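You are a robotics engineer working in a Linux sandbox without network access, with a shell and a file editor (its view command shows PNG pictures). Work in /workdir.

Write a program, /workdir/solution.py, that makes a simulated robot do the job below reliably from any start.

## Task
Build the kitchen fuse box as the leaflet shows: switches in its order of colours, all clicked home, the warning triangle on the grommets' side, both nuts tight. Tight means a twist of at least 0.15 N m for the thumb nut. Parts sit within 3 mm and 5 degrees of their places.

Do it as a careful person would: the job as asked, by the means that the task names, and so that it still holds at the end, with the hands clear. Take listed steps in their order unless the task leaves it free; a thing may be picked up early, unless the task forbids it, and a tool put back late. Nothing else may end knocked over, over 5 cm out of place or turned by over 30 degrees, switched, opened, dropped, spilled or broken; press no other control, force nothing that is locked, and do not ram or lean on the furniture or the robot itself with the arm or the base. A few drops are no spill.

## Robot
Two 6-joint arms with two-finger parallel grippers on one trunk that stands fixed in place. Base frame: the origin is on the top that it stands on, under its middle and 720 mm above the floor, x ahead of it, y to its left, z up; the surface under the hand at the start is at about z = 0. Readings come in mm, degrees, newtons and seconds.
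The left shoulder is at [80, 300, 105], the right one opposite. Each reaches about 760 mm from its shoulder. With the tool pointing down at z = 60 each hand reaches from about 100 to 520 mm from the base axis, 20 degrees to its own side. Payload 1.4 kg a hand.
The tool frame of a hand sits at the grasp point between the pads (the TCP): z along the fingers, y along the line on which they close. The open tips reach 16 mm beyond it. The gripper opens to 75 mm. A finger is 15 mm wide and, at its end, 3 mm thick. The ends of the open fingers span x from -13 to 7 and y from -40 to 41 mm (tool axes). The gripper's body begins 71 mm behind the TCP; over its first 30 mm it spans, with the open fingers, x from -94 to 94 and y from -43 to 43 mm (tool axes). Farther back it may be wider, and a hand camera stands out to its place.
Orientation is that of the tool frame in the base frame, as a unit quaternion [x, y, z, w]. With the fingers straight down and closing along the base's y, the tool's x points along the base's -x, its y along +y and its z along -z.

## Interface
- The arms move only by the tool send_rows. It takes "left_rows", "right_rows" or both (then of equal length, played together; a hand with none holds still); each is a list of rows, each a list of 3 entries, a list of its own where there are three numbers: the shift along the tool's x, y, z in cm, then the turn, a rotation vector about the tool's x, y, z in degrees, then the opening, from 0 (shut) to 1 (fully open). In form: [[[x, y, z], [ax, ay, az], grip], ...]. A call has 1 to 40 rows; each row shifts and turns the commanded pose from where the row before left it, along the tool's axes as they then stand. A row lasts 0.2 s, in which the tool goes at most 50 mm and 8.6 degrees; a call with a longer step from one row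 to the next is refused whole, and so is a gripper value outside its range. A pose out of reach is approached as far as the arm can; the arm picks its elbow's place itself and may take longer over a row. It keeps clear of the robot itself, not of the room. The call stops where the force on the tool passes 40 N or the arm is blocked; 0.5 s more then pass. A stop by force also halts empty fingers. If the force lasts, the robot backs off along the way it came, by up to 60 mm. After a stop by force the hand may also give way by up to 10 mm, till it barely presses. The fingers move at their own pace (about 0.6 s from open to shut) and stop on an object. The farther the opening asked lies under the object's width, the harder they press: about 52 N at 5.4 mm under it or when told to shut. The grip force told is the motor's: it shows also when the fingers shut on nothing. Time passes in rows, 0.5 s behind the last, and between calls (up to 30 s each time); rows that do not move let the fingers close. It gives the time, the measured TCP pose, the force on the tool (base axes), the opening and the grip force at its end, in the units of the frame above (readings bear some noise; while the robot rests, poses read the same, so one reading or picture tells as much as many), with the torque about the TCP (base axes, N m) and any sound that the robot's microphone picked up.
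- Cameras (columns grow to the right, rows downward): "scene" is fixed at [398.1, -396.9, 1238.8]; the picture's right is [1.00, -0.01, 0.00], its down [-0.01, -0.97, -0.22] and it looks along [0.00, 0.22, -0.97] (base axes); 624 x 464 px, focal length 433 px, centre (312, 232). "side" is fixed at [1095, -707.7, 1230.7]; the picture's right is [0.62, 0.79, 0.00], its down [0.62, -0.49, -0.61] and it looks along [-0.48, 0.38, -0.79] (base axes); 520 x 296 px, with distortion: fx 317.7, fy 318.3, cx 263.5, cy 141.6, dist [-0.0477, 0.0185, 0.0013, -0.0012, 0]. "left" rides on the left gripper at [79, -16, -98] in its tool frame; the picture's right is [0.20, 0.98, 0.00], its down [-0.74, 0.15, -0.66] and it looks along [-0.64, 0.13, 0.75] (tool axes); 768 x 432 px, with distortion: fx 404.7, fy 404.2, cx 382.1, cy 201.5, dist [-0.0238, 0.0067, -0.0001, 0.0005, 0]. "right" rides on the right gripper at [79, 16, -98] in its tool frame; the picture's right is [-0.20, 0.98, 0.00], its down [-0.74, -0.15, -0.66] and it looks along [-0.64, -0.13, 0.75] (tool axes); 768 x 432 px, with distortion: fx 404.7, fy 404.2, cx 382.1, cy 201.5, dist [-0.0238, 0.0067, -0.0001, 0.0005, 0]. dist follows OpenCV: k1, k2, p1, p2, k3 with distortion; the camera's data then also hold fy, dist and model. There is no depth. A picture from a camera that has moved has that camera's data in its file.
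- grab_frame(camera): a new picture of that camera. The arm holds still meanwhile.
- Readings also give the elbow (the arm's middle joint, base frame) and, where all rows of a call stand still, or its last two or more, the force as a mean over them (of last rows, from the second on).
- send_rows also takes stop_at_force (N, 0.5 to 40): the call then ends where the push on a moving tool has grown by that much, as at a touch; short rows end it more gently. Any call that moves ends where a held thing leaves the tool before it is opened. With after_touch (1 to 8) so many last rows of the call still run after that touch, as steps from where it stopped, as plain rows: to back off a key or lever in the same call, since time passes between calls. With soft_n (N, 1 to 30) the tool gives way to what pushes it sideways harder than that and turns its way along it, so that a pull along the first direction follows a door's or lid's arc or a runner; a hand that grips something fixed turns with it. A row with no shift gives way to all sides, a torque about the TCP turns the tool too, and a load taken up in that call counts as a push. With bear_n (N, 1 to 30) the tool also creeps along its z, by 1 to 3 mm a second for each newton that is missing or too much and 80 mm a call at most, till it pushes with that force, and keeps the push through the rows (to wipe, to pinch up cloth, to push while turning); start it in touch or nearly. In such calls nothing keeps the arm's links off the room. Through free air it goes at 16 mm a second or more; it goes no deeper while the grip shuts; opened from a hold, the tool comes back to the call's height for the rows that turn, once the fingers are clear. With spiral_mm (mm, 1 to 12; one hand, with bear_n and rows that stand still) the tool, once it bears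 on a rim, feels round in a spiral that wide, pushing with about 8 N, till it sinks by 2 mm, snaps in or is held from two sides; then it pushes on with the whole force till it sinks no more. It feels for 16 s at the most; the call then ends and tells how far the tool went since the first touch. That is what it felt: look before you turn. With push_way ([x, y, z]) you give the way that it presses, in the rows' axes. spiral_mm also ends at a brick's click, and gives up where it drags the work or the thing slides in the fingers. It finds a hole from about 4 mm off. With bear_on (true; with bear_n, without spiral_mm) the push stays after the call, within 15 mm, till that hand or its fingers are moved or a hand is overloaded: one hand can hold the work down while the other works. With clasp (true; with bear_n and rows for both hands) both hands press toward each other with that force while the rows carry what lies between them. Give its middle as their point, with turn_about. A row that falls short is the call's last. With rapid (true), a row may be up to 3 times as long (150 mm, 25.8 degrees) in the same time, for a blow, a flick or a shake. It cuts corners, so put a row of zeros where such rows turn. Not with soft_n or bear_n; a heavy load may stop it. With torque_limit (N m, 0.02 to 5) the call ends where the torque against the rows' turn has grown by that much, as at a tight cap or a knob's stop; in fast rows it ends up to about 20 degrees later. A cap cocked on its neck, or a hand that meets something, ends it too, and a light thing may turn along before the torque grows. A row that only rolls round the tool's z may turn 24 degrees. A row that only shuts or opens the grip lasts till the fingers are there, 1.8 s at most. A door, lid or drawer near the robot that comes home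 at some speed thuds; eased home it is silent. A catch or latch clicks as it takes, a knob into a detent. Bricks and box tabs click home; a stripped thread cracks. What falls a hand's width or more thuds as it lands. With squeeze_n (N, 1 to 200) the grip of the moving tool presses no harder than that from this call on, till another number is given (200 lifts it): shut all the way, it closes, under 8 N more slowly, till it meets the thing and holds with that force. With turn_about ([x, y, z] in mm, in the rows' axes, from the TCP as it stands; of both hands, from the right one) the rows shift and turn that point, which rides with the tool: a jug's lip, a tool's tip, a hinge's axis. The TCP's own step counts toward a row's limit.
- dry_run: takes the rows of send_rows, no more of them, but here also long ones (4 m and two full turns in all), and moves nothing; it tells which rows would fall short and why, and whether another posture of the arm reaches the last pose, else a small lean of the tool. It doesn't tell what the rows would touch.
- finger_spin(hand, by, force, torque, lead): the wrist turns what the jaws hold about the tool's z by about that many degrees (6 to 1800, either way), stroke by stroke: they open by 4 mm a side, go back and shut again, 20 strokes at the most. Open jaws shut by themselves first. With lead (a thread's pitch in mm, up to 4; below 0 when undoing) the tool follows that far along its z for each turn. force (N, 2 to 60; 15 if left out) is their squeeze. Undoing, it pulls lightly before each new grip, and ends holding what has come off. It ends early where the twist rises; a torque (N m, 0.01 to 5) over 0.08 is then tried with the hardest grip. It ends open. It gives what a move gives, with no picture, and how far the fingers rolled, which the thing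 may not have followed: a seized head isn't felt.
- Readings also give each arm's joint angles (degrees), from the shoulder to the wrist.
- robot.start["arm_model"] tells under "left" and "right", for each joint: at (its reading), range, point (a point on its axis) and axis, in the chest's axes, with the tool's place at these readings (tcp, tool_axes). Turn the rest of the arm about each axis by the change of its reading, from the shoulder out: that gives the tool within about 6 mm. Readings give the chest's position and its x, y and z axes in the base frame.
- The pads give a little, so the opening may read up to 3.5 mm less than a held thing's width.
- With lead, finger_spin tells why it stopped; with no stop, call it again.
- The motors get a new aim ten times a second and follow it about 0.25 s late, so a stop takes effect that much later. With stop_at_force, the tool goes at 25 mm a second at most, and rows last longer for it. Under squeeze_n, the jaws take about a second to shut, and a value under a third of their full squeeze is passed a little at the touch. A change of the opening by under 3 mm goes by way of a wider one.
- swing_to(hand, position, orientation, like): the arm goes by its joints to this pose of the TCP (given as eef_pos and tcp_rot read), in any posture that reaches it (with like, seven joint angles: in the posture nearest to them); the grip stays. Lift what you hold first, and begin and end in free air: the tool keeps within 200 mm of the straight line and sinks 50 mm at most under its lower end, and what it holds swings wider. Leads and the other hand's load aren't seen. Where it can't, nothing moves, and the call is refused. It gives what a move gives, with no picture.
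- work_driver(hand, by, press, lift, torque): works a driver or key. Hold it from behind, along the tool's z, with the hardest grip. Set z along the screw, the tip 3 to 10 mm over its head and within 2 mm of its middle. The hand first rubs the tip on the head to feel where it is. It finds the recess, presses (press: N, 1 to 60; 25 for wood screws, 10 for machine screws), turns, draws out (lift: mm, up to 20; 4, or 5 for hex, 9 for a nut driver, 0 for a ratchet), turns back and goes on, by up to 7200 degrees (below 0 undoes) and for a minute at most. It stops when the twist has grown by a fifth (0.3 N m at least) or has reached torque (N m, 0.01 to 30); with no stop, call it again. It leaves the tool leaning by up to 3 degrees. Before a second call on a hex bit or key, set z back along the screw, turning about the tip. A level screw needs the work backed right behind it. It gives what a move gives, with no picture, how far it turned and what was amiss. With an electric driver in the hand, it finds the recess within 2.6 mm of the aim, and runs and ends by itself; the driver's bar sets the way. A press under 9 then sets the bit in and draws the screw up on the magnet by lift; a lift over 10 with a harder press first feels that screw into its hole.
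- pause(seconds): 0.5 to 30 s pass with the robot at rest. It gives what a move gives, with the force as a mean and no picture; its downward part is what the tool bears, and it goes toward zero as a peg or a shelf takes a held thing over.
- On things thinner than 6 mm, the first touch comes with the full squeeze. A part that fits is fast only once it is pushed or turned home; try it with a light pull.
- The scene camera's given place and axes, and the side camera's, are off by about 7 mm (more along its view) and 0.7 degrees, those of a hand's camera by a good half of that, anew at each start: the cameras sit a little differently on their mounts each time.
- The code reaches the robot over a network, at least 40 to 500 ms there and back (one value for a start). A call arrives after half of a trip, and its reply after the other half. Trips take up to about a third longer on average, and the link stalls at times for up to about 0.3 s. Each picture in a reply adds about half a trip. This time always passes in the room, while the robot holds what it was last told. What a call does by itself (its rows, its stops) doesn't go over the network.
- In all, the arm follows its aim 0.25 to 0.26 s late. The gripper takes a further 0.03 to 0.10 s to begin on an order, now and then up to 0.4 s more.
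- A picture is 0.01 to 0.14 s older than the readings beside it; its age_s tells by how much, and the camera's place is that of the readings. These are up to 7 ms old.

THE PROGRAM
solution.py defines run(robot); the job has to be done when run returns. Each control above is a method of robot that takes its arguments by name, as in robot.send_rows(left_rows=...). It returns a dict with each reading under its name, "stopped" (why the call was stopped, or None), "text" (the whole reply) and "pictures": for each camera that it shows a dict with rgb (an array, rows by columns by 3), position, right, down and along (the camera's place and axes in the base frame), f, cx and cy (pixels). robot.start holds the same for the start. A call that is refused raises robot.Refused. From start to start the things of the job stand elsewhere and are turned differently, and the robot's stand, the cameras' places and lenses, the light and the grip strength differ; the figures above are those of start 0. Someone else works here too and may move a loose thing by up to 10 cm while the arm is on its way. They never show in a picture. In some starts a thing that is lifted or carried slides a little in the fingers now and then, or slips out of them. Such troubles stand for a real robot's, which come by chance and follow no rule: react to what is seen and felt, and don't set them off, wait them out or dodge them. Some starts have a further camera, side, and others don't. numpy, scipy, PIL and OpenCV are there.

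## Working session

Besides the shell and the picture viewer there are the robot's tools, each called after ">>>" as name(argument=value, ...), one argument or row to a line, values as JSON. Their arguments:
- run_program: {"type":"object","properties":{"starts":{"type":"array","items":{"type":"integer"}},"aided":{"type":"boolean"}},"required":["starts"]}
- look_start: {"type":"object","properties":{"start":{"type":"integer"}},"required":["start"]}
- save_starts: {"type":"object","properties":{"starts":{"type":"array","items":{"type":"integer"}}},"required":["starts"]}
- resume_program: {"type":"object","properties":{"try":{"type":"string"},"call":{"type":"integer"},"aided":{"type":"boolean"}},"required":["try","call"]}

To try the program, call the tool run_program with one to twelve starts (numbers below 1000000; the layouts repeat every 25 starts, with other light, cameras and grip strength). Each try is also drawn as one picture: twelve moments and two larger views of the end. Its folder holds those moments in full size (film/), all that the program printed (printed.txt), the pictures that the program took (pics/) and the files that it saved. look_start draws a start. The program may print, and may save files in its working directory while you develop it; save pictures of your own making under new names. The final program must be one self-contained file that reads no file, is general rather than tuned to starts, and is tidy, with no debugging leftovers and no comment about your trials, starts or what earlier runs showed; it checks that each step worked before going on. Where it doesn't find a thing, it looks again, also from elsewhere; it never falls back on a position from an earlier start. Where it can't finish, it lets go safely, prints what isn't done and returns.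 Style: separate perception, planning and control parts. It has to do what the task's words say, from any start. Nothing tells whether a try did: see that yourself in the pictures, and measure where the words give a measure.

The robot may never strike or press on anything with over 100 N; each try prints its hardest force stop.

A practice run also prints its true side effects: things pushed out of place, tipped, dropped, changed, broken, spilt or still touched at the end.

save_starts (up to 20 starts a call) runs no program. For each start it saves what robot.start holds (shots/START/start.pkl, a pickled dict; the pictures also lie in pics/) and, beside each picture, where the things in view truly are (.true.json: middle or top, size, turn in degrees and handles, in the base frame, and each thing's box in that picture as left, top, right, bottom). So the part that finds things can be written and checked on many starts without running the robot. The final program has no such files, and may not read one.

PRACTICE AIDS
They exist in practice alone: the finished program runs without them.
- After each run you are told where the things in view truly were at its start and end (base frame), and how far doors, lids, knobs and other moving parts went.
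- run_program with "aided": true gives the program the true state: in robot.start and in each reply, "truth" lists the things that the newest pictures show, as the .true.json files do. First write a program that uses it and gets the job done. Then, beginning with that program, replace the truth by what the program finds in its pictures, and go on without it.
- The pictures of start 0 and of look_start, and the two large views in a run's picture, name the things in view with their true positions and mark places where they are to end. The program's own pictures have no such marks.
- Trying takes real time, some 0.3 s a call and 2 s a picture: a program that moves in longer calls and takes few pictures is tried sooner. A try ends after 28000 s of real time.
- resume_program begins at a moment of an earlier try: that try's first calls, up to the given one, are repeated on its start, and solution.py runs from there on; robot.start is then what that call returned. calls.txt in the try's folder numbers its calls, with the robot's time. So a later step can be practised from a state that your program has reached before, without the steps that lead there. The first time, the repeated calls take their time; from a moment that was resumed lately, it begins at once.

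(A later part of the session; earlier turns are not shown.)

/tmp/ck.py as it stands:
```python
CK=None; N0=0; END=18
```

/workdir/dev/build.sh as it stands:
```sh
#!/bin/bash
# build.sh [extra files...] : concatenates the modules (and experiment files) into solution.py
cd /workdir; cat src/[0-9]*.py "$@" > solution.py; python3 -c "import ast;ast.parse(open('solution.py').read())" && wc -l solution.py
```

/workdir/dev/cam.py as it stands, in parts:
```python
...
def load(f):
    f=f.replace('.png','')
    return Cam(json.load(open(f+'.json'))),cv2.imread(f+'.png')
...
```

```bash
cd /workdir; sed -n 440,500p runs/032_start28/trace.txt | cut -c1-230; ls runs/032_start28
```

```text
    [751 t=1972] fit fuse box cover edges 0.57 of 371, colours 0.95 [ 0.23  1.23 -0.92  0.76 -0.19 -0.21]  est-true [-10.6  -8.6  -0.5] yaw -0.2 tilt 0
    [754 t=1983] fit fuse box cover edges 0.50 of 286, colours 0.96 [ 0.81  2.33 -0.79  0.36 -0.38  0.05]  est-true [-10.1 -10.   -0.5] yaw -0.2 tilt 0
    settled 0.59 [756 t=1987] off  F [1.3, -0.8, 0.5] w 66.8 
    settled 0.49 [757 t=1990] off  F [-3.2, -2.9, -1.3] w 66.8 
  [758 t=1992] width 54.1
  [758 t=1992] insert
    [763 t=2009] fit fuse box cover edges 0.51 of 89, colours 0.97 [-0.71  0.35  2.02  0.04  0.13  0.13]  est-true [-12.4  -6.1   2.1] yaw 0.5 tilt 8
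    [765 t=2016] fit fuse box cover edges 0.49 of 75, colours 0.96 [ 0.45 -0.25 -0.05 -0.06  0.17 -0.54]  est-true [-13.1  -3.9  -1. ] yaw -0.9 tilt 4
    settled 93.99 [775 t=2033] off [47.1  -2.25 57.91 -2.04 -2.99 -1.73] F [-4.9, -26.0, 9.5] w 54.1 
    push 4 [777 t=2043] off [48.83 -0.34 59.21 -2.25 -4.76 -1.29] F [-3.3, -21.8, 8.8] w 54.1 
    push 8 [778 t=2044] off [49.63 -0.9  59.93 -2.55 -5.99 -1.43] F [-4.3, -21.5, 11.3] w 54.1 
    [780 t=2046] fit fuse box cover edges 0.43 of 70, colours 0.97 [-1.54 -0.08 -0.11  0.02  1.8   0.02]  est-true [-12.9  -7.4   1.6] yaw -1.7 tilt 4
    [782 t=2052] fit fuse box cover edges 0.48 of 75, colours 0.97 [-0.59  0.21  0.35  0.26  0.19  0.24]  est-true [-14.2  -3.2  -0.3] yaw -1.4 tilt 3
    settled 91.61 [792 t=2069] off [45.9  -0.1  59.2  -1.34 -2.65 -1.55] F [-2.7, -21.1, 13.3] w 54.1 
    push 4 [794 t=2079] off [46.79  2.15 62.95 -1.85 -5.01 -1.  ] F [-4.2, -22.0, 8.3] w 54.1 
    push 8 [795 t=2081] off [47.52  1.68 62.9  -1.98 -5.84 -1.16] F [-3.6, -20.1, 8.0] w 54.1 
    [797 t=2082] fit fuse box cover edges 0.41 of 82, colours 0.95 [-0.28 -0.11  0.13  0.05  0.24  0.47]  est-true [-12.7  -6.8   1.5] yaw -1.0 tilt 6
    [799 t=2089] fit fuse box cover edges 0.48 of 79, colours 0.97 [-0.04 -0.09 -0.03  0.02  0.02  0.01]  est-true [-14.4  -3.   -1. ] yaw -0.4 tilt 4
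    settled 90.53 [809 t=2106] off [46.15  1.62 59.18 -0.89 -2.65 -1.4 ] F [-1.3, -20.4, 12.7] w 54.1 
    push 4 [811 t=2116] off [46.99  2.93 62.56 -1.18 -4.93 -1.11] F [-4.1, -20.5, 8.4] w 54.1 
    push 8 [812 t=2118] off [48.33  2.11 61.99 -1.9  -5.74 -1.6 ] F [-1.6, -15.6, 11.4] w 54.1 
    [814 t=2120] fit fuse box cover edges 0.43 of 81, colours 0.96 [-0.31  0.08  0.12  0.1   0.34  0.08]  est-true [-12.   -6.3   1.8] yaw -0.8 tilt 6
    [816 t=2126] fit fuse box cover edges 0.43 of 83, colours 0.93 [-0.01 -0.17 -0.11 -0.08 -0.02  0.21]  est-true [-14.6  -3.2  -1. ] yaw -0.6 tilt 3
    settled 93.91 [826 t=2143] off [46.24  1.33 59.34 -1.19 -3.19 -1.76] F [-5.0, -26.6, 10.8] w 54.1 
    push 4 [828 t=2153] off [47.67  2.86 61.98 -1.18 -5.02 -1.41] F [-2.6, -19.0, 7.7] w 54.1 
    push 8 [829 t=2155] off [48.38  2.37 61.68 -1.46 -5.8  -1.61] F [0.9, -17.0, 13.1] w 54.1 
    [831 t=2157] fit fuse box cover edges 0.54 of 88, colours 0.95 [-1.2   0.16  0.07  0.08  0.79  0.72]  est-true [-12.4  -6.6   1.7] yaw 0.7 tilt 5
    [833 t=2163] fit fuse box cover edges 0.52 of 83, colours 0.97 [ 0.07  0.28  0.41  0.36  0.26 -0.45]  est-true [-13.9  -4.1  -0.6] yaw -0.1 tilt 3
    settled 91.97 [843 t=2180] off [46.65  2.09 59.78 -0.73 -2.97 -2.44] F [2.5, -16.5, 16.1] w 54.1 
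    push 4 [845 t=2191] off [49.14  3.53 60.16 -1.47 -5.22 -1.85] F [-3.5, -20.5, 6.4] w 54.1 
    [846] send_rows {} None pop ["right joints allow a turn about the tool's z of: [140.0, -90.0]", 'heard: pop']
    push 8 [846 t=2194] off [ 68.18  -2.93  29.53  -3.49 -11.75  -2.47] F [-1.8, -15.2, 5.4] w 54.1 pop
    [848 t=2195] fit fuse box cover edges 0.16 of 100, colours 0.80 [-7.81 -0.16  7.14 -0.31  4.71  0.08] BAD est-true [-13.5 -18.3   2.3] yaw 2.4 tilt 14
    [850 t=2201] fit fuse box cover edges 0.08 of 87, colours 0.81 [-6.47 -0.83  2.62 -0.67  2.63 -0.87] BAD est-true [-14.  -15.6  -0.1] yaw 1.9 tilt 18
Trying again, as the fuse box cover is not seen in the fingers.
  [851 t=2204] set down at [240. -40.   0.] [0. 0. 1.]
    [855 t=2217] fit fuse box cover edges 0.17 of 221, colours 0.74 [-12.87   4.34  10.32   4.01   6.89   4.13] BAD est-true [-11.4 -12.    0.5] yaw 0.4 tilt 15
    settled 0.81 [858 t=2224] off  F [-0.3, 1.1, 1.0] w 54.1 pop
    push 3 [860 t=2228] off  F [0.1, 0.3, 0.4] w 54.1 pop
  [865 t=2243] take fuse box cover [243. -35.  34.] left slant 11 width 54.4 play 0.0 at [-2.19  0.   71.29]
    [868 t=2251] fit fuse box cover edges 0.64 of 384, colours 0.94 [ 2.41 -0.16  2.18 -0.33 -0.14 -1.21]  est-true [-11.4  -6.    0.1] yaw -0.8 tilt 0
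    [868 t=2251] fit thumb nut edges 0.27 of 75, colours 0.65 [ 2.34 -0.53 -2.3   0.04  0.03  1.81] BAD 
    [871 t=2261] fit fuse box cover edges 0.53 of 410, colours 0.93 [ 1.04 -0.01 -0.17  0.06  0.03  0.24]  est-true [-11.5  -6.5  -0.1] yaw -0.6 tilt 0
    settled 0.27 [872 t=2264] off  F [0.5, -0.8, -0.1] w 67.0 snap
    settled 0.99 [873 t=2267] off  F [0.4, 0.1, -1.1] w 67.0 snap
  [874 t=2269] width 53.8
  [874 t=2269] insert
    [878 t=2280] fit fuse box cover edges 0.74 of 369, colours 0.98 [ 0.34  0.54  0.06  0.25  0.08 -0.24]  est-true [-10.1  -6.5   0.7] yaw 0.2 tilt 4
    [880 t=2286] fit fuse box cover edges 0.65 of 350, colours 0.97 [ 0.28  0.06  0.03  0.02 -0.14 -0.02]  est-true [-10.4  -7.1   0.6] yaw -0.6 tilt 0
    settled 0.86 [885 t=2295] off [-0.07  0.01 21.34  0.35 -0.23 -0.6 ] F [0.1, -0.3, -2.4] w 53.8 snap
    push 4 [887 t=2300] off [ 0.16  0.6   0.08 -0.03  0.02 -0.04] F [0.8, -0.2, 3.3] w 53.8 
    push 8 [888 t=2302] off [-0.61  0.76 -0.17 -0.1   0.02  0.13] F [0.4, -0.9, 7.0] w 53.8 
    [890 t=2303] fit fuse box cover edges 0.69 of 295, colours 0.97 [-0.    0.03  0.07  0.03 -0.01  0.01]  est-true [-10.6  -7.7   1.2] yaw -0.2 tilt 0
  [892 t=2308] SEATED fuse box cover False [-0.34  0.85  0.25  0.02  0.    0.07]
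    [895 t=2316] fit fuse box cover edges 0.68 of 327, colours 0.93 [-0.69 -0.13 -0.04 -0.06  0.22  0.01]  est-true [-10.6  -7.4   1.2] yaw -0.2 tilt 0
    [895 t=2316] fit fuse box cover edges 0.68 of 327, colours 0.93 [-0.01 -0.01 -0.01 -0.   -0.    0.  ]  est-true [-10.6  -7.3   1.2] yaw -0.2 tilt 0
  [895 t=2316] MISS fuse box cover False True [-0.81  0.8   0.23 -0.03  0.18  0.08]
[895 t=2316] === seat 15 thumb nut wall 4163 robot 1665
  [895 t=2316] take thumb nut [ 61. -94.   8.] left slant 0 width 24.4 play 0.0 at [-0.   0.  21.9]
    [898 t=2331] fit thumb nut edges 0.72 of 68, colours 0.82 [-1.09 -1.04 -1.64 -0.03  0.27 -0.23]  
    [901 t=2340] fit thumb nut edges 0.63 of 82, colours 0.83 [ 2.19 -0.07  0.84 -0.02  0.04 -0.37]  
calls.txt
ck_0_112.bin
ck_10_597.bin
ck_11_625.bin
ck_12_671.bin
ck_13_699.bin
ck_14_746.bin
ck_15_895.bin
ck_16_1035.bin
ck_17_1197.bin
ck_18_1284.bin
ck_1_139.bin
ck_2_281.bin
ck_3_308.bin
ck_4_371.bin
ck_5_402.bin
ck_6_432.bin
ck_7_491.bin
ck_8_519.bin
ck_9_544.bin
film.png
log.pkl
printed.txt
solution.py
trace.txt
```

```bash
cd /workdir; cat dev/x_dev.py; cat dev/mk.sh; cat dev/ck.py; cat dev/ed.py
```

```text
# ---------------- development wrapper (not part of the final program) ----------------
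import pickle, time, io, base64, zlib, traceback, sys
np.set_printoptions(precision=2,suppress=True,linewidth=200)
def fmt(t): return np.round(np.array(t)*[1,1,1,57.3,57.3,57.3],2)
CAP=6600
class Abort(Exception): pass
class Rec:
    def __init__(s,r): s.r=r; s.start=r.start; s.Refused=r.Refused; s.log=[('start',{},r.start,None)]; s.n=0; s.t=0; s.truth=r.start.get('truth'); s.wall=0; s.seen=list(s.truth or [])
    def __getattr__(s,n):
        f=getattr(s.r,n)
        def call(**k):
            t0=time.time()
            if t0-D['t0']>CAP: raise Abort()
            try: o=f(**k)
            except s.Refused as e: s.n+=1; s.log.append((n,k,'refused',s.n)); print('REFUSED',n,e); raise
            s.wall+=time.time()-t0; s.n+=1; s.t=o.get('t',s.t)
            s.log.append((n,k,{a:b for a,b in o.items() if a!='pictures'},s.n))
            if n=='grab_frame':
                s.truth=o.get('truth')
                for t in s.truth or []: s.seen=[u for u in s.seen if not(u['name']==t['name'] and (t['name'] not in('thumb nut','cable grommet') or np.linalg.norm(np.subtract(u['centre'],t['centre']))<15))]+[t]
            extra=[l for l in o['text'].split('\n') if not l.startswith(('t:','left_','right_','chest','truth'))]
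            if n not in('send_rows','grab_frame','swing_to') or o.get('stopped') or o.get('heard') or 'out of reach' in o['text']: print(f'    [{s.n}] {n}',{a:b for a,b in k.items() if 'rows' not in a},o.get('stopped'),o.get('heard'),[e[:300] for e in extra[:4]])
            return o
        return call
    def save(s): pickle.dump(s.log,open('log.pkl','wb'))
G=globals(); D={}
def named(job):
    t={'robot':job.world.robot}
    for k,v in G.items():
        if isinstance(v,type) and v.__module__==Job.__module__: t['c'+k]=v
    for k in [s.kind for s in job.seats]+[s.kind.holder for s in job.seats if s.kind.holder]: t['k'+k.name]=k; t['s'+k.name]=k.shape
    return t
def dump(job,name):
    ids={id(v):k for k,v in named(job).items()}
    class P(pickle.Pickler):
        def persistent_id(s,o): return ids.get(id(o))
        def reducer_override(s,o):
            if isinstance(o,(Shape,View)): return (object.__new__,(type(o),),{k:v for k,v in o.__dict__.items() if k not in('edges','skin','_planes','rgb','bareness')})
            if type(o).__module__==Job.__module__: return (object.__new__,(type(o),),o.__dict__)
            return NotImplemented
    b=io.BytesIO(); P(b).dump(job); open(name,'wb').write(zlib.compress(b.getvalue()))
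def load(data,robot):
    class J: pass
    j=J(); j.seats=leaflet_seats(); j.world=J(); j.world.robot=robot; t=named(j)
    class U(pickle.Unpickler):
        def persistent_load(s,k): return t[k]
    job=U(io.BytesIO(zlib.decompress(data))).load()
    job.__dict__.setdefault('given_up',[]); job.failed=[]; job.world.__dict__.setdefault('spills',[]); job.world.__dict__.setdefault('surveyed',True)
    for s,f in zip(job.seats,j.seats): s.__dict__.update({k:v for k,v in f.__dict__.items() if k not in('part','home')}); s.__dict__.setdefault('home',s.part is not None)
    return job
def wrap(cls,name,before=None,after=None):
    f=getattr(cls,name)
    def g(s,*a,**k):
        if before: before(s,*a,**k)
        r=f(s,*a,**k)
        if after: after(s,r,*a,**k)
        return r
    setattr(cls,name,g)
def nm(p): return p.kind.name if p.kind else 'box' if p is D['job'].world.box else 'scenery'
def match(kind,name): return kind.name==name or (kind.name.endswith('breaker') and name.startswith(kind.name.split()[0]) and name.endswith('breaker'))
def vs_truth(p):
    ts=[t for t in D['r'].seen if p.kind and match(p.kind,t['name'])]
    if not ts: return ''
    t=min(ts,key=lambda t:np.linalg.norm(p.middle-t['centre'])); return f"est-true {(p.middle-t['centre']).round(1)} yaw {(yaw_of(p.pose)-t['yaw']+90)%180-90:.1f} tilt {t['tilt']}"
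def tag(): return f"[{D['r'].n} t={D['r'].t:.0f}]"
def state(w):
    tg=D.get('target'); rp=w.arm.reply
    off=fmt(to_twist(inverse(w.world.box.pose@shift(*tg[:3,3]))@w.load.pose@inverse(shift(*-tg[:3,3])@tg))) if w.load and tg is not None else ''
    return f"{tag()} off {off} F {rp[w.hand.side+'_contact_force']} w {w.hand.opening} {w.arm.heard}"
def wk(arm): return D['job'].workers[arm.hand]
def install():
    def refined(s,r,v,p,*a,**k):
        if r.size and not(r.good and (D.get('quiet') or (p.parent is None and p is not D.get('part')))): print(f'    {tag()} fit',nm(p),r,fmt(r.twist),'' if r.good else 'BAD',vs_truth(p))
    wrap(World,'refine',after=refined)
    wrap(World,'add',after=lambda s,p,*a: print(f'    {tag()} ADD',nm(p),p.middle.round(),p.pose[2,:3].round(1),f'{p.score:.2f}','LEAN'*p.leaning,vs_truth(p)))
    wrap(World,'forget',lambda s,p: print(f'    {tag()} FORGET',nm(p),p.middle.round(),f'{p.score:.2f}'))
    wrap(Job,'survey',lambda s,k,n: print(f'  {tag()} survey',n,[k.name for k in s.world.missing(k)][:5]),lambda s,r,k,n: print(f'  {tag()} surveyed, missing',[k.name for k in s.world.missing(s.world.kinds)],f"wall {time.time()-D['t0']:.0f} robot {D['r'].wall:.0f}"))
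    wrap(Ground,'next_target',after=lambda s,r,*a: print(f'    {tag()} target',r.mean(0).round()))
    wrap(Worker,'calibrate',after=lambda s,r: print(f'  {tag()} calibrated',s.hand.offset.value,s.world.box.pose[:3,3],f'{yaw_of(s.world.box.pose):.1f}'))
    wrap(Worker,'take',lambda s,p,g,*a: (D.update(target=None,part=p),print(f'  {tag()} take {nm(p)} {p.middle.round()} {s.hand.side} slant {g.slant:.0f} width {g.width} play {g.play} at {g.pose[:3,3]}')),lambda s,r,p,g,*a: print(f'  {tag()} width {s.hand.opening}'))
    wrap(Worker,'insert',lambda s,seat,t: (D.update(target=t),print(f'  {tag()} insert')),lambda s,r,seat,t: print(f'  {tag()} SEATED',seat.kind.name,seat.home,fmt(seat.miss(seat.part.local))))
    wrap(Worker,'set_down',lambda s,pl: (D.update(target=None),print(f'  {tag()} set down at',pl[:3,3],pl[2,:3])))
    wrap(Worker,'drag',lambda s,pl: print(f'  {tag()} drag to',pl[:3,3],yaw_of(pl)))
    wrap(Worker,'inspect',after=lambda s,r,seat: print(f'  {tag()} MISS',seat.kind.name,seat.home,r,fmt(seat.miss(seat.part.local))))
    wrap(Worker,'press',lambda s,seat,a: print(f'  {tag()} press',s.hand.side))
    wrap(Worker,'tighten',lambda s,seat,g: print(f'  {tag()} tighten',s.hand.side,f'{g.slant:.0f}'))
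    wrap(Arm,'settle',after=lambda s,r,*a: print(f'    settled {r:.2f}',state(wk(s))))
    wrap(Arm,'push',after=lambda s,r,p,f,*a: print(f'    push {f}',state(wk(s))))
    wrap(Arm,'sweep',after=lambda s,r,p,*a: print(f'    sweep {len(p)} twist {r:.2f} M',s.reply[s.side+'_moment'],'j6 %.0f'%s.hand.joints[5],s.reply[s.side+'_grasp_force'],state(wk(s))))
    wrap(Job,'fill',lambda s,seat,*a: (dump(s,f"ck_{s.seats.index(seat)}_{D['r'].n+D.get('n0',0)}.bin"),print(f"{tag()} === seat {s.seats.index(seat)} {seat.kind.name} wall {time.time()-D['t0']:.0f} robot {D['r'].wall:.0f}")))
def begin(robot,ck=None,n0=0):
    r=Rec(robot); D.update(r=r,t0=time.time(),n0=n0); install()
    D['job']=job=load(base64.b64decode(ck),r) if ck else Job(r)
    return job,r
def report(job):
    for p in job.world.parts: print('  PART',nm(p),p.middle.round(),f'{p.score:.2f}',p.proven,vs_truth(p))
    print('  stands',[t.pose[:2,3].round() for t in job.world.scenery],'fences',len(job.world.fences))
def run(robot):
    out=sys.stdout; sys.stdout=open('trace.txt','w',buffering=1)
    job,r=begin(robot,CK,N0)
    try:
        try:
            if not CK: D['quiet']=1; job.prepare(); D['quiet']=0; report(job)
            for seat in job.seats[:END]:
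                if seat not in job.done: job.fill(seat)
            dump(job,f"ck_{END}_{r.n+N0}.bin")
        except SETBACKS as trouble: traceback.print_exc(file=sys.stdout); print(f'Stopped, as {trouble}.')
        if END>=18: job.finish()
    except Abort: print('ABORTED by the cap')
    except Exception: traceback.print_exc(file=sys.stdout)
    finally: print(tag(),f"wall {time.time()-D['t0']:.0f} robot {D['r'].wall:.0f}"); r.save(); sys.stdout=out; L=open('trace.txt').read().split('\n'); print(f"done {len(job.done)} retries {sum(l.startswith('Trying') for l in L)}",*[l[:160] for l in L[-3:]],sep='|')
#!/bin/bash
# mk.sh END [checkpoint.bin]
cd /workdir
if [ -n "$2" ]; then N0=$(basename $2 .bin | awk -F_ '{print $NF}'); echo "CK='$(base64 -w0 $2)'; N0=$N0; END=$1" > /tmp/ck.py; echo "resume at call $N0"; else echo "CK=None; N0=0; END=$1" > /tmp/ck.py; fi
dev/build.sh dev/x_dev.py /tmp/ck.py
exec(open('/workdir/dev/env.py').read())
exec(open('/workdir/dev/x_dev.py').read())
import types
def loadck(f):
    class U(pickle.Unpickler): pass
    return load(open(f,'rb').read(),None)
def _p(f): return f if f.startswith('/') else '/workdir/'+f if '/' in f else '/workdir/src/'+f+('' if f.endswith('.py') else '.py')
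def sub(f,a,b,n=1):
    s=open(_p(f)).read(); assert s.count(a)>=1,(f,a); open(_p(f),'w').write(s.replace(a,b) if n==0 else s.replace(a,b,n))
def cut(f,a,b,new):
    s=open(_p(f)).read(); i=s.index(a); j=s.index(b,i+1) if b else len(s); open(_p(f),'w').write(s[:i]+new+s[j:])
```

```bash
cd /workdir; sed -n 425,440p runs/032_start28/trace.txt | cut -c1-230; cat > /tmp/a28.py <<'E'
import pickle,numpy as np
np.set_printoptions(precision=1,suppress=True,linewidth=200)
log=pickle.load(open('/workdir/runs/032_start28/log.pkl','rb'))
for n,k,o,i in log:
    if i and 757<=i<=777 and o!='refused' and n!='grab_frame':
        s='right' if 'right_rows' in k or k.get('hand')=='right' else 'left'
        print(i,n,s,len(k.get(s+'_rows',[])),o[s+'_eef_pos'],o[s+'_joint angles'],o[s+'_contact_force'],o[s+'_moment'],o['stopped'])
E
python3 /tmp/a28.py
```

```text
    [728 t=1921] fit surge cartridge edges 0.82 of 80, colours 0.97 [0.1  1.79 2.92 3.22 0.17 0.46]  est-true [-11.   -6.7   3. ] yaw -0.0 tilt 1
    [731 t=1930] fit surge cartridge edges 0.78 of 110, colours 0.97 [-0.46  0.48  0.22 -1.06  0.64 -0.07]  est-true [-11.   -6.8   2.5] yaw -0.0 tilt 1
  [731 t=1930] MISS surge cartridge False True [-0.1  -1.44  6.58 -2.42 -1.28  0.25]
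  [731 t=1930] press left
    [735 t=1938] fit surge cartridge edges 0.84 of 84, colours 0.98 [ 0.15 -0.23 -0.49  0.44 -0.62  0.45]  est-true [-10.8  -6.7   2.1] yaw 0.3 tilt 1
    settled 0.73 [736 t=1940] off  F [1.2, 1.0, -1.1] w 0.1 
    push 4 [738 t=1945] off  F [1.3, -0.6, 4.5] w 0.1 
    push 8 [739 t=1946] off  F [1.3, -1.4, 5.8] w 0.1 
    push 12 [740 t=1948] off  F [0.5, -0.8, 8.8] w 0.1 
    [741] send_rows {} None snap ["left joints allow a turn about the tool's z of: [230.0, -10.0]", 'heard: snap']
    push 17 [741 t=1950] off  F [0.7, 0.3, 13.0] w 0.1 snap
    [746 t=1958] fit surge cartridge edges 0.81 of 72, colours 0.96 [ 0.55  1.8   3.76 -0.19 -0.74 -0.42]  est-true [-10.9  -6.4   2.1] yaw -0.1 tilt 0
  [746 t=1958] MISS surge cartridge True True [-0.78 -1.38  1.26 -2.68  0.07  0.21]
[746 t=1958] === seat 14 fuse box cover wall 3679 robot 1300
  [748 t=1966] take fuse box cover [ 578. -130.   33.] right slant 55 width 54.4 play 0.0 at [ 9.42 -0.   67.3 ]
    [751 t=1972] fit fuse box cover edges 0.57 of 371, colours 0.95 [ 0.23  1.23 -0.92  0.76 -0.19 -0.21]  est-true [-10.6  -8.6  -0.5] yaw -0.2 tilt 0
757 send_rows right 12 [583.0, -117.1, 65.0] [30.0, 57.3, 0.0, 41.4, 62.9, 140.7, 68.0] [-3.2, -2.9, -1.3] [0.02, -0.06, 0.01] None
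758 send_rows right 1 [583.1, -117.1, 65.1] [30.0, 57.3, 0.0, 41.3, 62.9, 140.7, 68.0] [-1.8, -1.2, 1.4] [-0.15, -0.05, -0.06] None
759 send_rows right 7 [581.6, -115.7, 67.8] [30.1, 58.3, 0.0, 38.6, 65.3, 140.3, 68.0] [4.8, 3.5, -0.1] [-0.03, -0.02, 0.03] None
760 send_rows right 40 [326.4, 173.2, 182.5] [53.5, 32.5, 0.0, 60.9, 42.4, 60.4, -21.7] [-6.6, -21.8, 3.0] [-0.23, 0.0, 0.58] None
761 send_rows right 1 [326.7, 172.9, 183.2] [53.4, 32.4, 0.0, 60.8, 42.5, 60.4, -21.8] [0.2, -12.2, 5.8] [-0.21, 0.08, 0.4] None
762 swing_to right 0 [326.9, 170.5, 183.5] [53.2, 32.3, 0.0, 60.7, 43.0, 60.3, -21.9] [-1.9, -3.6, -0.7] [0.22, -0.15, 0.07] None
764 send_rows right 21 [327.8, 168.8, 173.3] [52.4, 28.3, 0.0, 71.6, 32.5, 57.8, -22.5] [-1.7, -21.2, 15.3] [0.0, -0.03, 0.65] None
766 send_rows right 4 [327.8, 169.5, 173.8] [52.4, 28.7, 0.0, 70.9, 33.1, 57.8, -22.7] [-3.2, -25.7, 10.8] [0.04, -0.07, 0.61] None
767 send_rows right 4 [327.4, 168.7, 172.6] [52.4, 28.0, 0.0, 72.5, 31.6, 57.9, -22.6] [-1.2, -22.9, 14.4] [0.08, -0.06, 0.69] None
768 send_rows right 4 [328.1, 169.1, 173.0] [52.4, 28.4, 0.0, 71.5, 32.5, 58.0, -22.7] [-1.6, -22.9, 13.5] [0.03, -0.05, 0.7] None
769 send_rows right 4 [328.2, 169.3, 173.2] [52.4, 28.7, 0.0, 70.9, 33.1, 58.0, -22.9] [-4.7, -26.7, 10.1] [0.09, -0.05, 0.63] None
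770 send_rows right 4 [327.9, 168.7, 172.1] [52.4, 28.1, 0.0, 72.2, 32.0, 58.2, -22.7] [-3.3, -22.9, 13.5] [0.1, -0.05, 0.69] None
771 send_rows right 4 [328.6, 169.3, 173.0] [52.5, 28.8, 0.0, 70.6, 33.4, 58.2, -22.9] [-0.8, -21.9, 12.3] [0.02, 0.02, 0.57] None
772 send_rows right 4 [327.9, 168.8, 171.8] [52.5, 28.1, 0.0, 72.3, 31.9, 58.3, -22.7] [1.5, -20.4, 15.5] [0.01, 0.0, 0.67] None
773 send_rows right 4 [328.3, 169.2, 172.7] [52.5, 28.8, 0.0, 70.8, 33.3, 58.2, -22.9] [-3.1, -23.2, 12.3] [0.06, -0.01, 0.65] None
774 send_rows right 4 [327.8, 168.1, 171.2] [52.5, 27.7, 0.0, 73.1, 31.1, 58.3, -22.7] [-3.1, -23.0, 12.3] [0.07, -0.08, 0.67] None
775 send_rows right 4 [328.1, 168.4, 171.4] [52.5, 28.1, 0.0, 72.4, 31.8, 58.4, -22.8] [-4.9, -26.0, 9.5] [0.1, -0.08, 0.67] None
776 send_rows right 35 [329.0, 167.3, 166.0] [52.2, 27.5, 0.0, 74.9, 29.3, 57.8, -23.1] [-4.3, -29.3, 16.9] [0.1, 0.07, 0.7] None
777 send_rows right 6 [330.5, 168.9, 172.7] [52.5, 30.2, 0.0, 67.7, 36.5, 58.6, -23.9] [-3.3, -21.8, 8.8] [0.3, -0.09, 0.59] None
```

View /workdir/runs/032_start28/film.png

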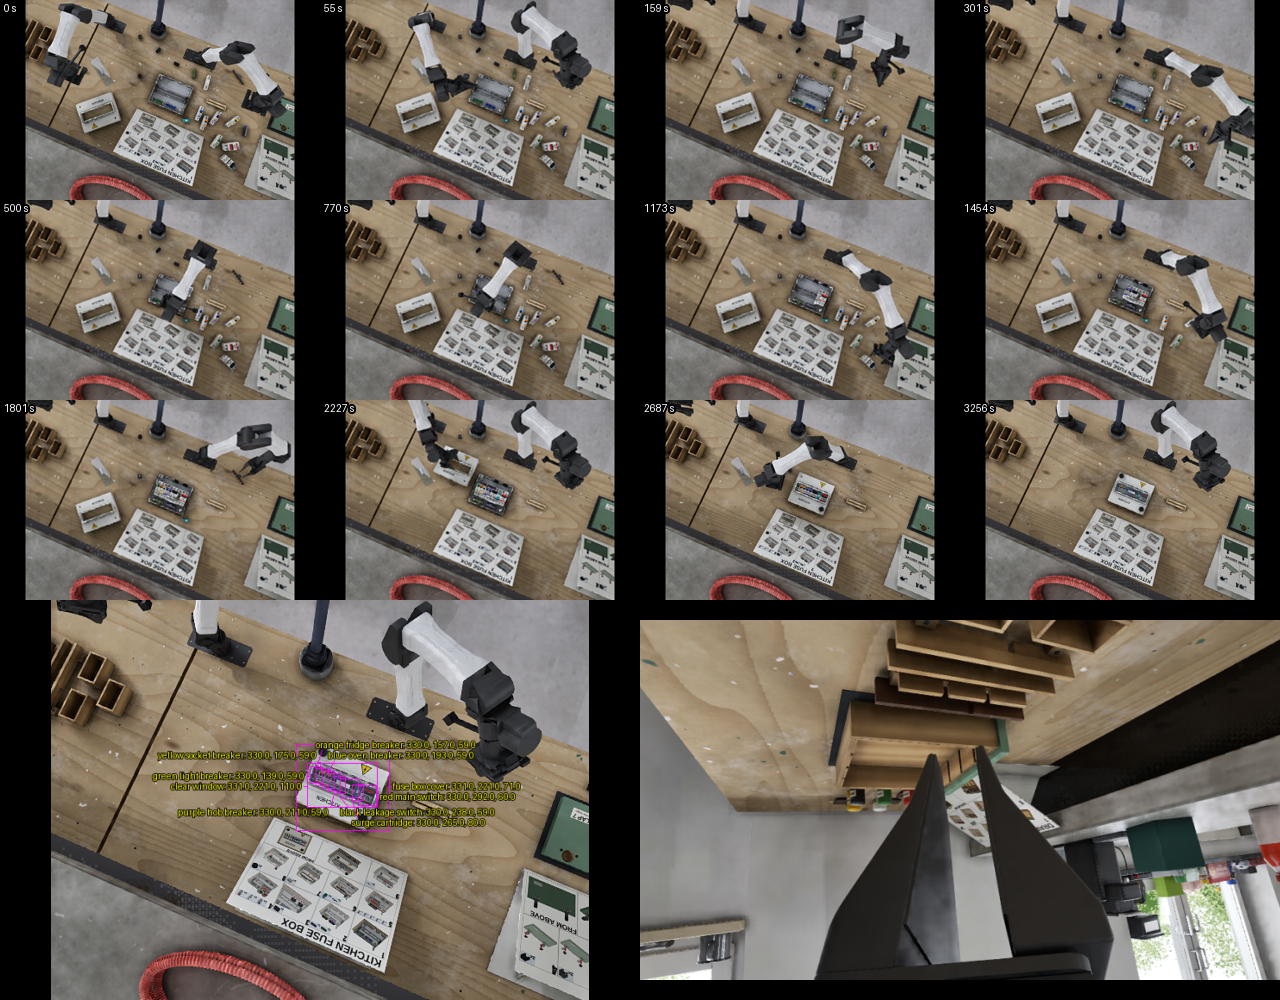

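```bash
cd /workdir; cat > /tmp/wt.py <<'E'
import re,glob,numpy as np,collections
R=collections.defaultdict(list); S=collections.defaultdict(list)
for f in sorted(glob.glob('/workdir/runs/03[0-2]_*/trace.txt')+glob.glob('/workdir/runs/02[89]_*/trace.txt')):
    part=None; held=False
    for l in open(f):
        m=re.search(r'\] take (.*?) \[',l)
        if m: part=m.group(1); held=False
        if '] width' in l: held=True
        if 'SEATED' in l or 'press' in l or 'tighten' in l: held=False
        m=re.search(r'settled ([\d.]+) .*off (.*?) F \[(.*?)\]',l)
        if m:
            F=eval(m.group(3))
            k=(part if 'breaker' not in part else 'breaker') if held else 'empty'
            R[k].append(F[2])
            if held and m.group(2).strip(): S[k].append(float(m.group(1)))
for k,v in R.items(): print(k,len(v),round(np.median(v),2),round(np.mean(np.clip(v,-6,6)),2),round(np.std(np.clip(v,-6,6)),2),'settle',np.sort(S[k])[-8:] if S[k] else '')
E
python3 /tmp/wt.py; sed -n 1,205p src/20_models.py | grep -n "cover_shape" -A22 | head -60; sed -n 1,40p src/20_models.py | grep -v "^$"; cat src/15_kinematics.py | sed -n 40,82p
```

```text
empty 3147 -0.3 -0.27 0.87 settle 
blue neutral bar 62 -0.6 -0.59 0.53 settle [0.95 0.98 0.99 0.99 1.04 1.06 1.51 2.75]
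green earth bar 75 -0.5 -0.54 0.7 settle [1.1  1.19 1.24 1.26 1.26 1.33 1.98 1.99]
cable grommet 95 -0.4 -0.41 0.63 settle [0.98 1.   1.01 1.01 1.02 1.03 1.15 1.22]
clear window 48 -0.35 -0.35 0.97 settle [1.21 1.27 1.49 1.76 1.81 2.55 2.81 4.29]
red main switch 50 -1.6 -1.55 0.75 settle [1.42 2.09 2.32 2.44 2.47 3.66 3.97 6.64]
surge protector base 66 -0.7 -0.76 0.66 settle [2.26 2.73 2.89 2.91 3.18 3.61 3.63 3.66]
black leakage switch 54 -1.45 -1.5 0.75 settle [1.87 2.62 3.23 3.26 3.28 3.51 4.17 4.39]
breaker 214 -1.0 -1.02 0.82 settle [2.41 2.43 2.75 2.83 3.02 3.43 3.78 9.09]
busbar comb 54 -0.45 -0.45 0.68 settle [1.15 1.19 1.19 1.21 1.23 1.32 1.35 1.93]
surge cartridge 47 -0.6 -0.61 0.81 settle [1.   1.02 1.04 1.05 1.06 1.15 1.27 2.09]
fuse box cover 71 -1.8 -0.35 3.16 settle [36.39 67.39 69.3  90.53 91.61 91.97 93.91 93.99]
thumb nut 83 -0.5 -0.4 0.88 settle [1.06 1.07 1.08 1.13 1.22 1.22 1.24 1.25]
120:def cover_shape():
121-    top, inner = (COVER_TOP - 2, COVER_TOP), (90.2, 23.8)
122-    solids = [prism('z', [(-58, -78), (-25.5, -78), (-41.8, -49)], COVER_TOP, COVER_TOP + 0.1, YELLOW)]
123-    solids += [cylinder(centre, 4, (COVER_TOP, COVER_TOP + 0.1), STEEL) for centre in STUDS]
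124-    for side in (-1, 1):
125-        solids += [block(both(104.8), (side * inner[1], side * 85), top, WHITE),
126-                   block((side * inner[0], side * 104.8), both(inner[1]), top, WHITE),
127-                   block(both(104.8), (side * 82.5, side * 85), (0, top[0]), WHITE),
128-                   block((side * 102.3, side * 104.8), both(85), (0, top[0]), WHITE),
129-                   block(both(93.6), (side * inner[1], side * 27.2), (COVER_TOP, COLLAR_TOP), WHITE),
130-                   block((side * inner[0], side * 93.6), both(inner[1]), (COVER_TOP, COLLAR_TOP), WHITE)]
131-    return Shape(solids, 4)
132-
133-
134-def nut_shape():
135-    return Shape([cylinder((0, 0), 12.45, (4.9, NUT_HEIGHT), BLACK, sides=20), cylinder((0, 0), 8.1, (0, 4.9), BLACK),
136-                  cylinder((0, 0), 3.3, (NUT_HEIGHT, NUT_HEIGHT + 0.1), PITCH_BLACK)], 2)
137-
138-
139-def window_shape():
140-    return Shape([block(both(94.6), both(27.1), (4.5, 6.7), GLASS), block(both(19.2), both(5.1), (6.7, 17.5), GREY)])
141-
142-
# ======================================================================================================
# Models of the parts and of the hand
#
# A part's origin is the middle of its underside. In the box's frame x runs along the rail, from the
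# main switch to the last breaker, and y points from the grommets to the bars.
# ======================================================================================================
WOOD = (190, 155, 120)
PALE_WOOD = (228, 192, 142)
DARK_WOOD = (135, 108, 84)
BROWN = (95, 70, 38)
SHADOW = (38, 27, 18)
WHITE = (250, 240, 236)
GREY = (190, 186, 191)
STEEL = (105, 102, 104)
SLATE = (88, 86, 94)
BLACK = (48, 46, 47)
PITCH_BLACK = (12, 11, 11)
GLASS = (143, 127, 110)
NICKEL = (170, 160, 150)
BRASS = (152, 113, 54)
COPPER = (135, 66, 33)
TEAL = (55, 155, 162)
RED = (215, 48, 42)
ORANGE = (262, 132, 50)
YELLOW = (262, 200, 55)
GREEN = (85, 165, 88)
DEEP_GREEN = (52, 120, 54)
BLUE = (60, 103, 205)
DEEP_BLUE = (34, 72, 165)
PURPLE = (126, 73, 180)
PALETTE = (WOOD, BRASS, COPPER, WHITE, GREY, SLATE, BLACK, TEAL, RED, ORANGE, YELLOW, GREEN, DEEP_GREEN, BLUE, DEEP_BLUE, PURPLE)
FLOOR = 15.0
RAIL = 18.6
WALL_TOP = 36.0
POCKETS = ((-25.0, 64.0), (55.0, 64.0))
NOTCHES = ((-55.0, -83.5), (0.0, -83.5))
STUDS = ((-85.0, 64.0), (85.0, -64.0))
        return np.radians(np.vstack([rotation @ np.cross(axes, tool[:3, 3] - points).T, rotation @ axes.T]))

    def solve(self, poses):
        """Postures for an array of tool poses, with the elbow up; NaN where there is none."""
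        def angle(axis, a, b):
            return np.arctan2((np.cross(a, b) * axis).sum(-1), (a * b).sum(-1) - (a * axis).sum(-1) * (b * axis).sum(-1))

        def rotated(axis, by, vector):
            by = by[..., None]
            parallel = (vector * axis).sum(-1, keepdims=True) * axis
            return parallel + (vector - parallel) * np.cos(by) + np.cross(axis, vector) * np.sin(by)

        def flat(vector):
            return vector @ self.radial + 1j * (vector @ up)

        up, pitch, yaw, roll = self.axes[[0, 1, 4, 5]]
        motion = np.asarray(poses) @ inverse(self.tool)
        wrist = motion[..., :3, :3] @ self.wrist + motion[..., :3, 3] - self.base
        first = angle(up, self.wrist - self.base, wrist)
        wrist, new_roll, rolled = (rotated(up, -first, v) for v in (wrist, motion[..., :3, :3] @ roll, motion[..., :3, :3] @ yaw))
        new_yaw = unit(np.cross(new_roll, pitch)) * np.sign(np.cross(roll, pitch) @ yaw)
        bend = angle(pitch, yaw, new_yaw)
        fifth = angle(new_yaw, rotated(pitch, bend, roll), new_roll)
        sixth = angle(new_roll, new_yaw, rolled)
        upper, fore = flat(self.points[2] - self.points[1]), flat(self.points[3] - self.points[2])
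        goal = flat(wrist + self.base - self.points[1]) + flat(self.points[3] - self.wrist) * np.exp(-1j * bend)
        cosine = (abs(goal) ** 2 - abs(upper) ** 2 - abs(fore) ** 2) / (2 * abs(upper * fore))
        third = np.arccos(np.where(np.abs(cosine) < 1, cosine, np.nan)) + np.angle(fore / upper)
        second = np.angle(upper + fore * np.exp(-1j * np.nan_to_num(third))) - np.angle(goal)
        steps = np.stack([first, second, third, bend - second - third, fifth, sixth], -1)
        return (self.home + np.degrees(steps) + 180) % 360 - 180

    def leeway(self, joints):
        """Degrees left to the nearest joint limit; negative where there is no posture."""
        return np.nan_to_num(np.minimum(joints - self.limits[:, 0], self.limits[:, 1] - joints).min(-1), nan=-90)

    def weight(self, joints):
        """Rough torque of the arm's own weight on each joint, in N m."""
        tool, points, axes = self.chain(joints)
        masses = np.array([1.0, 0.9, 0.4, 0.4, 0.8])
        centres = np.array([points[1:3].mean(0), points[2:4].mean(0), points[4], points[5], apply(tool, [-44, 0, -100])])
        torques = np.einsum('mjk,jk->mj', np.cross(centres[:, None] - points, [0, 0, -9.81e-3]), axes)
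        return masses @ np.tril(torques, 1)
```

```bash
cd /workdir; grep -n "settled [0-9][0-9]\+\." runs/0{28,29,30,31,32}_*/trace.txt | cut -c1-170 | awk -F: '{k=$1; c[k]++; if(c[k]<=2) print}'; echo; for f in runs/03[02]_*/trace.txt; do awk '/=== seat 14/{p=1} /=== seat 15/{p=0} p&&/take fuse|settled.*off \[/{print FILENAME": "$0}' $f | cut -c6-150 | tail -n 2 | tr '\n' ' ' | sed 's/.trace.txt//g; s/  */ /g' | cut -c1-260; echo; done; sed -n 1,40p src/15_kinematics.py; grep -n "class Hand" -A48 src/*.py | cut -d- -f3- | head -70
```

```text
runs/028_start1/trace.txt:232:    settled 10.09 [351 t=882] off  F [2.7, -2.0, 10.2] w 25.6 snap
runs/029_start19/trace.txt:396:    settled 69.30 [700 t=2082] off [34.57 -6.57 30.5  -2.8  -5.17 -3.28] F [-0.3, -4.8, 4.9] w 54.2 
runs/029_start3/trace.txt:383:    settled 34.97 [659 t=1835] off [17.68 -0.72 58.41 -2.96  0.27 -2.87] F [-3.4, -12.0, 7.1] w 53.9 
runs/029_start3/trace.txt:388:    settled 33.31 [676 t=1871] off [16.83  0.71 59.39 -2.92  0.33 -3.12] F [-2.4, -11.0, 8.4] w 53.9 
runs/029_start8/trace.txt:425:    settled 67.39 [739 t=1950] off [33.63 -8.28 29.39 -3.2  -3.84 -2.94] F [-1.4, -6.5, 4.1] w 53.8 
runs/032_start28/trace.txt:448:    settled 93.99 [775 t=2033] off [47.1  -2.25 57.91 -2.04 -2.99 -1.73] F [-4.9, -26.0, 9.5] w 54.1 
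runs/032_start28/trace.txt:453:    settled 91.61 [792 t=2069] off [45.9  -0.1  59.2  -1.34 -2.65 -1.55] F [-2.7, -21.1, 13.3] w 54.1 

030_start13: [757 t=1824] take fuse box cover [ 580. -506. 34.] right slant 33 width 54.4 at [ 6.26 -0. 69.64] 030_start13: settled 0.95 [779 t=1873] off [ 0.47 -0.4 20.77 0.17 -0.22 0.34] F [-0.3, -0.4, -1.8] w 54.2 snap 

030_start14: settled 1.22 [615 t=1742] off [-0.42 -0.53 22.36 0.35 0.33 0.85] F [0.6, 0.6, -1.2] w 54.1 snap 030_start14: settled 1.05 [630 t=1770] off [ 0.36 -0.52 21.66 0.48 -0.13 0.66] F [1.5, -0.6, -2.0] w 54.1 



030_start17: [673 t=1746] take fuse box cover [ 514. -369. 34.] right slant 11 width 54.4 at [-22.81 -0. 71.29] 030_start17: settled 2.63 [700 t=1802] off [ 0.31 -0.34 18.06 0.14 -0.68 0.37] F [-0.4, -0.3, -2.1] w 54.0 

030_start18: [588 t=1654] take fuse box cover [ 516. -258. 34.] right slant 33 width 54.4 at [ 6.26 -0. 69.64] 030_start18: settled 2.17 [618 t=1718] off [ 1.08 -0.77 20.53 -0.3 0. -0.16] F [-2.8, -2.5, -2.7] w 54.2 

030_start21: [716 t=1810] take fuse box cover [ 555. -221. 34.] right slant 33 width 54.4 at [ 6.26 -0. 69.64] 030_start21: settled 3.19 [743 t=1864] off [ 1.59 -1.1 18.69 -0.15 -0.54 0.33] F [-1.1, -1.3, -3.0] w 54.2 

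030_start22: [690 t=1852] take fuse box cover [ 542. -513. 34.] right slant 22 width 54.4 at [ 4.31 -0. 70.66] 030_start22: settled 0.85 [712 t=1904] off [ 0.42 -0.28 22.04 -0.04 -0.11 0.49] F [2.3, 0.1, -1.5] w 54.1 

030_start23: [702 t=1935] take fuse box cover [ 439. -479. 34.] right slant 0 width 54.4 at [ 0. -0. 71.5] 030_start23: settled 0.78 [723 t=1987] off [-0.05 0.39 21.45 0.3 -0.1 -0.54] F [0.0, -0.3, -2.4] w 54.0 snap 


030_start7: [710 t=1742] take fuse box cover [ 190. -559. 34.] right slant 0 width 54.4 at [-0. 0. 71.5] 030_start7: settled 1.03 [731 t=1791] off [ 0.38 -0.51 22.39 0.39 0.05 -0.42] F [1.5, 0.7, -2.7] w 54.0 snap 

030_start9: [799 t=2055] take fuse box cover [ 478. -473. 34.] right slant 0 width 54.4 at [ 0. -0. 71.5] 030_start9: settled 0.85 [819 t=2102] off [ 0.14 -0.01 20.98 -0.1 0.1 0.59] F [-0.2, -0.9, -2.5] w 53.8 snap 

032_start15: [689 t=2195] take fuse box cover [ 440. -479. 34.] right slant 0 width 54.4 play 0.0 at [ 0. -0. 71.5] 032_start15: settled 1.06 [711 t=2258] off [-0.32 -0.05 20.42 -0.2 -0.04 -0.28] F [-0.8, 0.0, -2.6] w 54.2 

032_start20: [755 t=2062] take fuse box cover [ 427. -145. 34.] right slant 33 width 54.4 play 0.0 at [ 6.26 -0. 69.64] 032_start20: settled 3.65 [781 t=2123] off [ 1.83 -0.38 21.27 -0.33 -0.31 -0.06] F [-2.0, -2.2, -2.8] w 54.2 snap 

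032_start24: [626 t=1706] take fuse box cover [ 290. -560. 34.] right slant 0 width 54.4 play 0.0 at [ 0. -0. 71.5] 032_start24: settled 0.49 [646 t=1763] off [ 0.12 0.25 21.45 -0.12 0.31 -0.15] F [1.4, 1.8, -1.6] w 54.3 snap 

032_start26: [817 t=2167] take fuse box cover [ 140. -559. 34.] right slant 0 width 54.4 play 0.0 at [-0. 0. 71.5] 032_start26: settled 0.59 [837 t=2222] off [ 0.15 0. 21.12 -0.12 0.1 -0.17] F [0.3, -0.3, -2.1] w 54.1 snap 

032_start28: [865 t=2243] take fuse box cover [243. -35. 34.] left slant 11 width 54.4 play 0.0 at [-2.19 0. 71.29] 032_start28: settled 0.86 [885 t=2295] off [-0.07 0.01 21.34 0.35 -0.23 -0.6 ] F [0.1, -0.3, -2.4] w 53.8 snap 

032_start33: [837 t=2221] take fuse box cover [ 440. -119. 34.] left slant 45 width 54.4 play 0.0 at [-8.13 0. 68.83] 032_start33: settled 5.96 [863 t=2287] off [-2.98 -0.35 20.24 0.22 0.4 0.03] F [-0.5, 0.5, -1.3] w 54.0 snap 

032_start35: [610 t=1554] take fuse box cover [ 548. -532. 34.] right slant 33 width 54.4 play 0.0 at [ 6.26 0. 72.44] 032_start35: settled 3.60 [635 t=1613] off [ 1.8 0.17 21.01 -0.5 -1.62 0.39] F [-1.4, 0.5, -2.0] w 53.9 snap 

032_start37: [737 t=2138] take fuse box cover [ 440. -399. 34.] right slant 11 width 54.4 play 0.0 at [ 2.19 -0. 71.29] 032_start37: settled 1.06 [757 t=2186] off [-0.15 0.11 20.41 0.28 0.2 0.05] F [0.8, 2.1, -1.9] w 53.6 snap 

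032_start38: [680 t=1866] take fuse box cover [ 583. -503. 34.] right slant 33 width 54.4 play 0.0 at [ 6.26 -0. 69.64] 032_start38: settled 0.87 [700 t=1919] off [ 0.44 -0.31 22.7 0.61 0.05 0.54] F [1.4, -0.3, -2.7] w 54.2 snap 

032_start41: [600 t=1589] take fuse box cover [ 534. -103. 34.] left slant 45 width 54.4 play 0.0 at [-8.13 0. 68.83] 032_start41: settled 4.83 [626 t=1658] off [-2.41 -0.18 20.62 -0.02 0.18 -0.09] F [1.4, 0.2, -0.9] w 54.0 snap 

032_start44: [703 t=2021] take fuse box cover [584. -87. 34.] right slant 45 width 54.4 play 0.0 at [ 8.13 -0. 68.83] 032_start44: settled 2.88 [731 t=2092] off [ 1.43 -1.34 21.28 -0.94 0.03 0.18] F [-4.6, -8.2, -4.5] w 54.0 




class Kinematics:
    """One arm's geometry: a turret, three parallel joints and two wrist joints whose axes meet."""

    USED = [0, 1, 3, 4, 5, 6]

    def __init__(self, start, side):
        model = start['arm_model'][side]
        chest = frame(start['chest axes'], start['chest position'])
        self.side = side
        self.home = np.array(model['at'], float)[self.USED]
        self.limits = np.array(model['range'], float)[self.USED]
        self.points = apply(chest, np.array(model['point'])[self.USED])
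        self.axes = unit(np.array(model['axis'])[self.USED] @ chest[:3, :3].T)
        self.tool = chest @ frame(model['tool_axes'], model['tcp'])
        self.base = self.points[0] * [1, 1, 0]
        along = np.linalg.lstsq(np.c_[self.axes[4], -self.axes[5]], self.points[5] - self.points[4], rcond=None)[0]
        self.wrist = self.points[4] + along[0] * self.axes[4]
        self.radial = np.cross(self.axes[1], self.axes[0])
        self.screws = np.zeros((6, 4, 4))
        self.screws[:, :3, :3], self.screws[:, :3, 3] = np.cross(np.eye(3), self.axes[:, None]), np.cross(self.points, self.axes)

    def chain(self, joints):
        """Tool poses, points on the joint axes and the axes, for an array of postures."""
        angles = np.radians(np.asarray(joints, float) - self.home)[..., None, None]
        motions = np.eye(4) + np.sin(angles) * self.screws + (1 - np.cos(angles)) * (self.screws @ self.screws)
        for index in range(1, 6):
            motions[..., index, :, :] = motions[..., index - 1, :, :] @ motions[..., index, :, :]
        points, axes = (motions[..., :3, :3] @ vectors[..., None] for vectors in (self.points, self.axes))
        return motions[..., 5, :, :] @ self.tool, points[..., 0] + motions[..., :3, 3], axes[..., 0]

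    def forward(self, joints):
        return self.chain(joints)[0]

    def jacobian(self, joints):
        """Twist of the tool in its own frame for each degree of each joint."""
        tool, points, axes = self.chain(joints)
        rotation = tool[:3, :3].T
        return np.radians(np.vstack([rotation @ np.cross(axes, tool[:3, 3] - points).T, rotation @ axes.T]))
src/35_fitting.py:223:class Hand:
    """Where a tool truly is, given its arm's joint readings and what the pictures have taught."""

    SLACK = np.array([0.08, 0.08, 0.1, 0.15, 0.15, 0.15])

    def __init__(self, belief, start, side):
        self.belief, self.side = belief, side
        self.model = Kinematics(start, side)
        self.joints = self.model.home.copy()
        self.opening = start[side + '_grip_width']
        self.offset = Numbers(belief, [1.5, 1.5, 2, 2.5, 2.5, 3])
        self.sag = Numbers(belief, [0.001, 0.03, 0.04, 0.08, 0.15, 0.001], [0, 0.045, 0.04, 0.26, 0.25, 0])
        self.play = Numbers(belief, [0.001, 0.1, 0.001, 0.08, 0.08, 0.001], [0, 0.1, 0, 0.17, 0.17, 0])
        self.slack = Numbers(belief, self.SLACK)
        # The readings are about right at the start, whatever the joints' offsets: the arm's frame is shifted to suit.
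        self.base = Link(belief, np.eye(4), covariance(np.r_[4, 4, 5, np.radians([0.25, 1.0, 0.01])], shift(*self.model.base)))
        cancelling = np.vstack([-self.model.tool[:3, :3] @ self.model.jacobian(self.joints)[:3], np.zeros((3, 6))])
        belief.rewrite(self.base, [(self.base, np.eye(6)), (self.offset, cancelling)])
        self.link_shapes = [rod(*self.model.points[index:index + 2], 55).shape for index in (1, 2)]
        self.lens = View(start['pictures'][side])
        self.camera = Link(belief, inverse(self.model.tool) @ self.lens.pose, spreads(2.5, 3, 0.4, 0.4), self)

    def error(self, joints):
        """True angles less readings; for an array of postures, with the sag of the present one."""
        weight = self.model.weight(joints if np.ndim(joints) == 1 else self.joints)
        return self.offset.value + self.slack.value + self.sag.value * weight + self.play.value * np.tanh(weight / 0.1)

    def pose_at(self, joints):
        return self.base.pose @ self.model.forward(joints + self.error(joints))

    @property
    def pose(self):
        return self.pose_at(self.joints)

    @property
    def shape(self):
        return hand_shape(round(self.opening, 1))

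    def links(self, joints):
        """Rough shapes of the upper arm and the forearm in a posture."""
        points = apply(self.base.pose, self.model.chain(joints + self.error(joints))[1])
        return [Thing(shape, along(*points[index:index + 2])) for index, shape in enumerate(self.link_shapes, 1)]

    @property
    def body(self):
        """Rough shapes of the whole arm."""
        joint, camera, palm = self.model.chain(self.joints + self.error(self.joints))[1][3], self.camera.pose[:3, 3], apply(self.pose, [-44, 0, -110])
        wrist = [rod(apply(self.base.pose, joint), palm, 60), rod(palm, camera + 0.2 * (camera - palm), 28)]
        return self.links(self.joints) + wrist + [Thing(self.shape, self.pose)]
```

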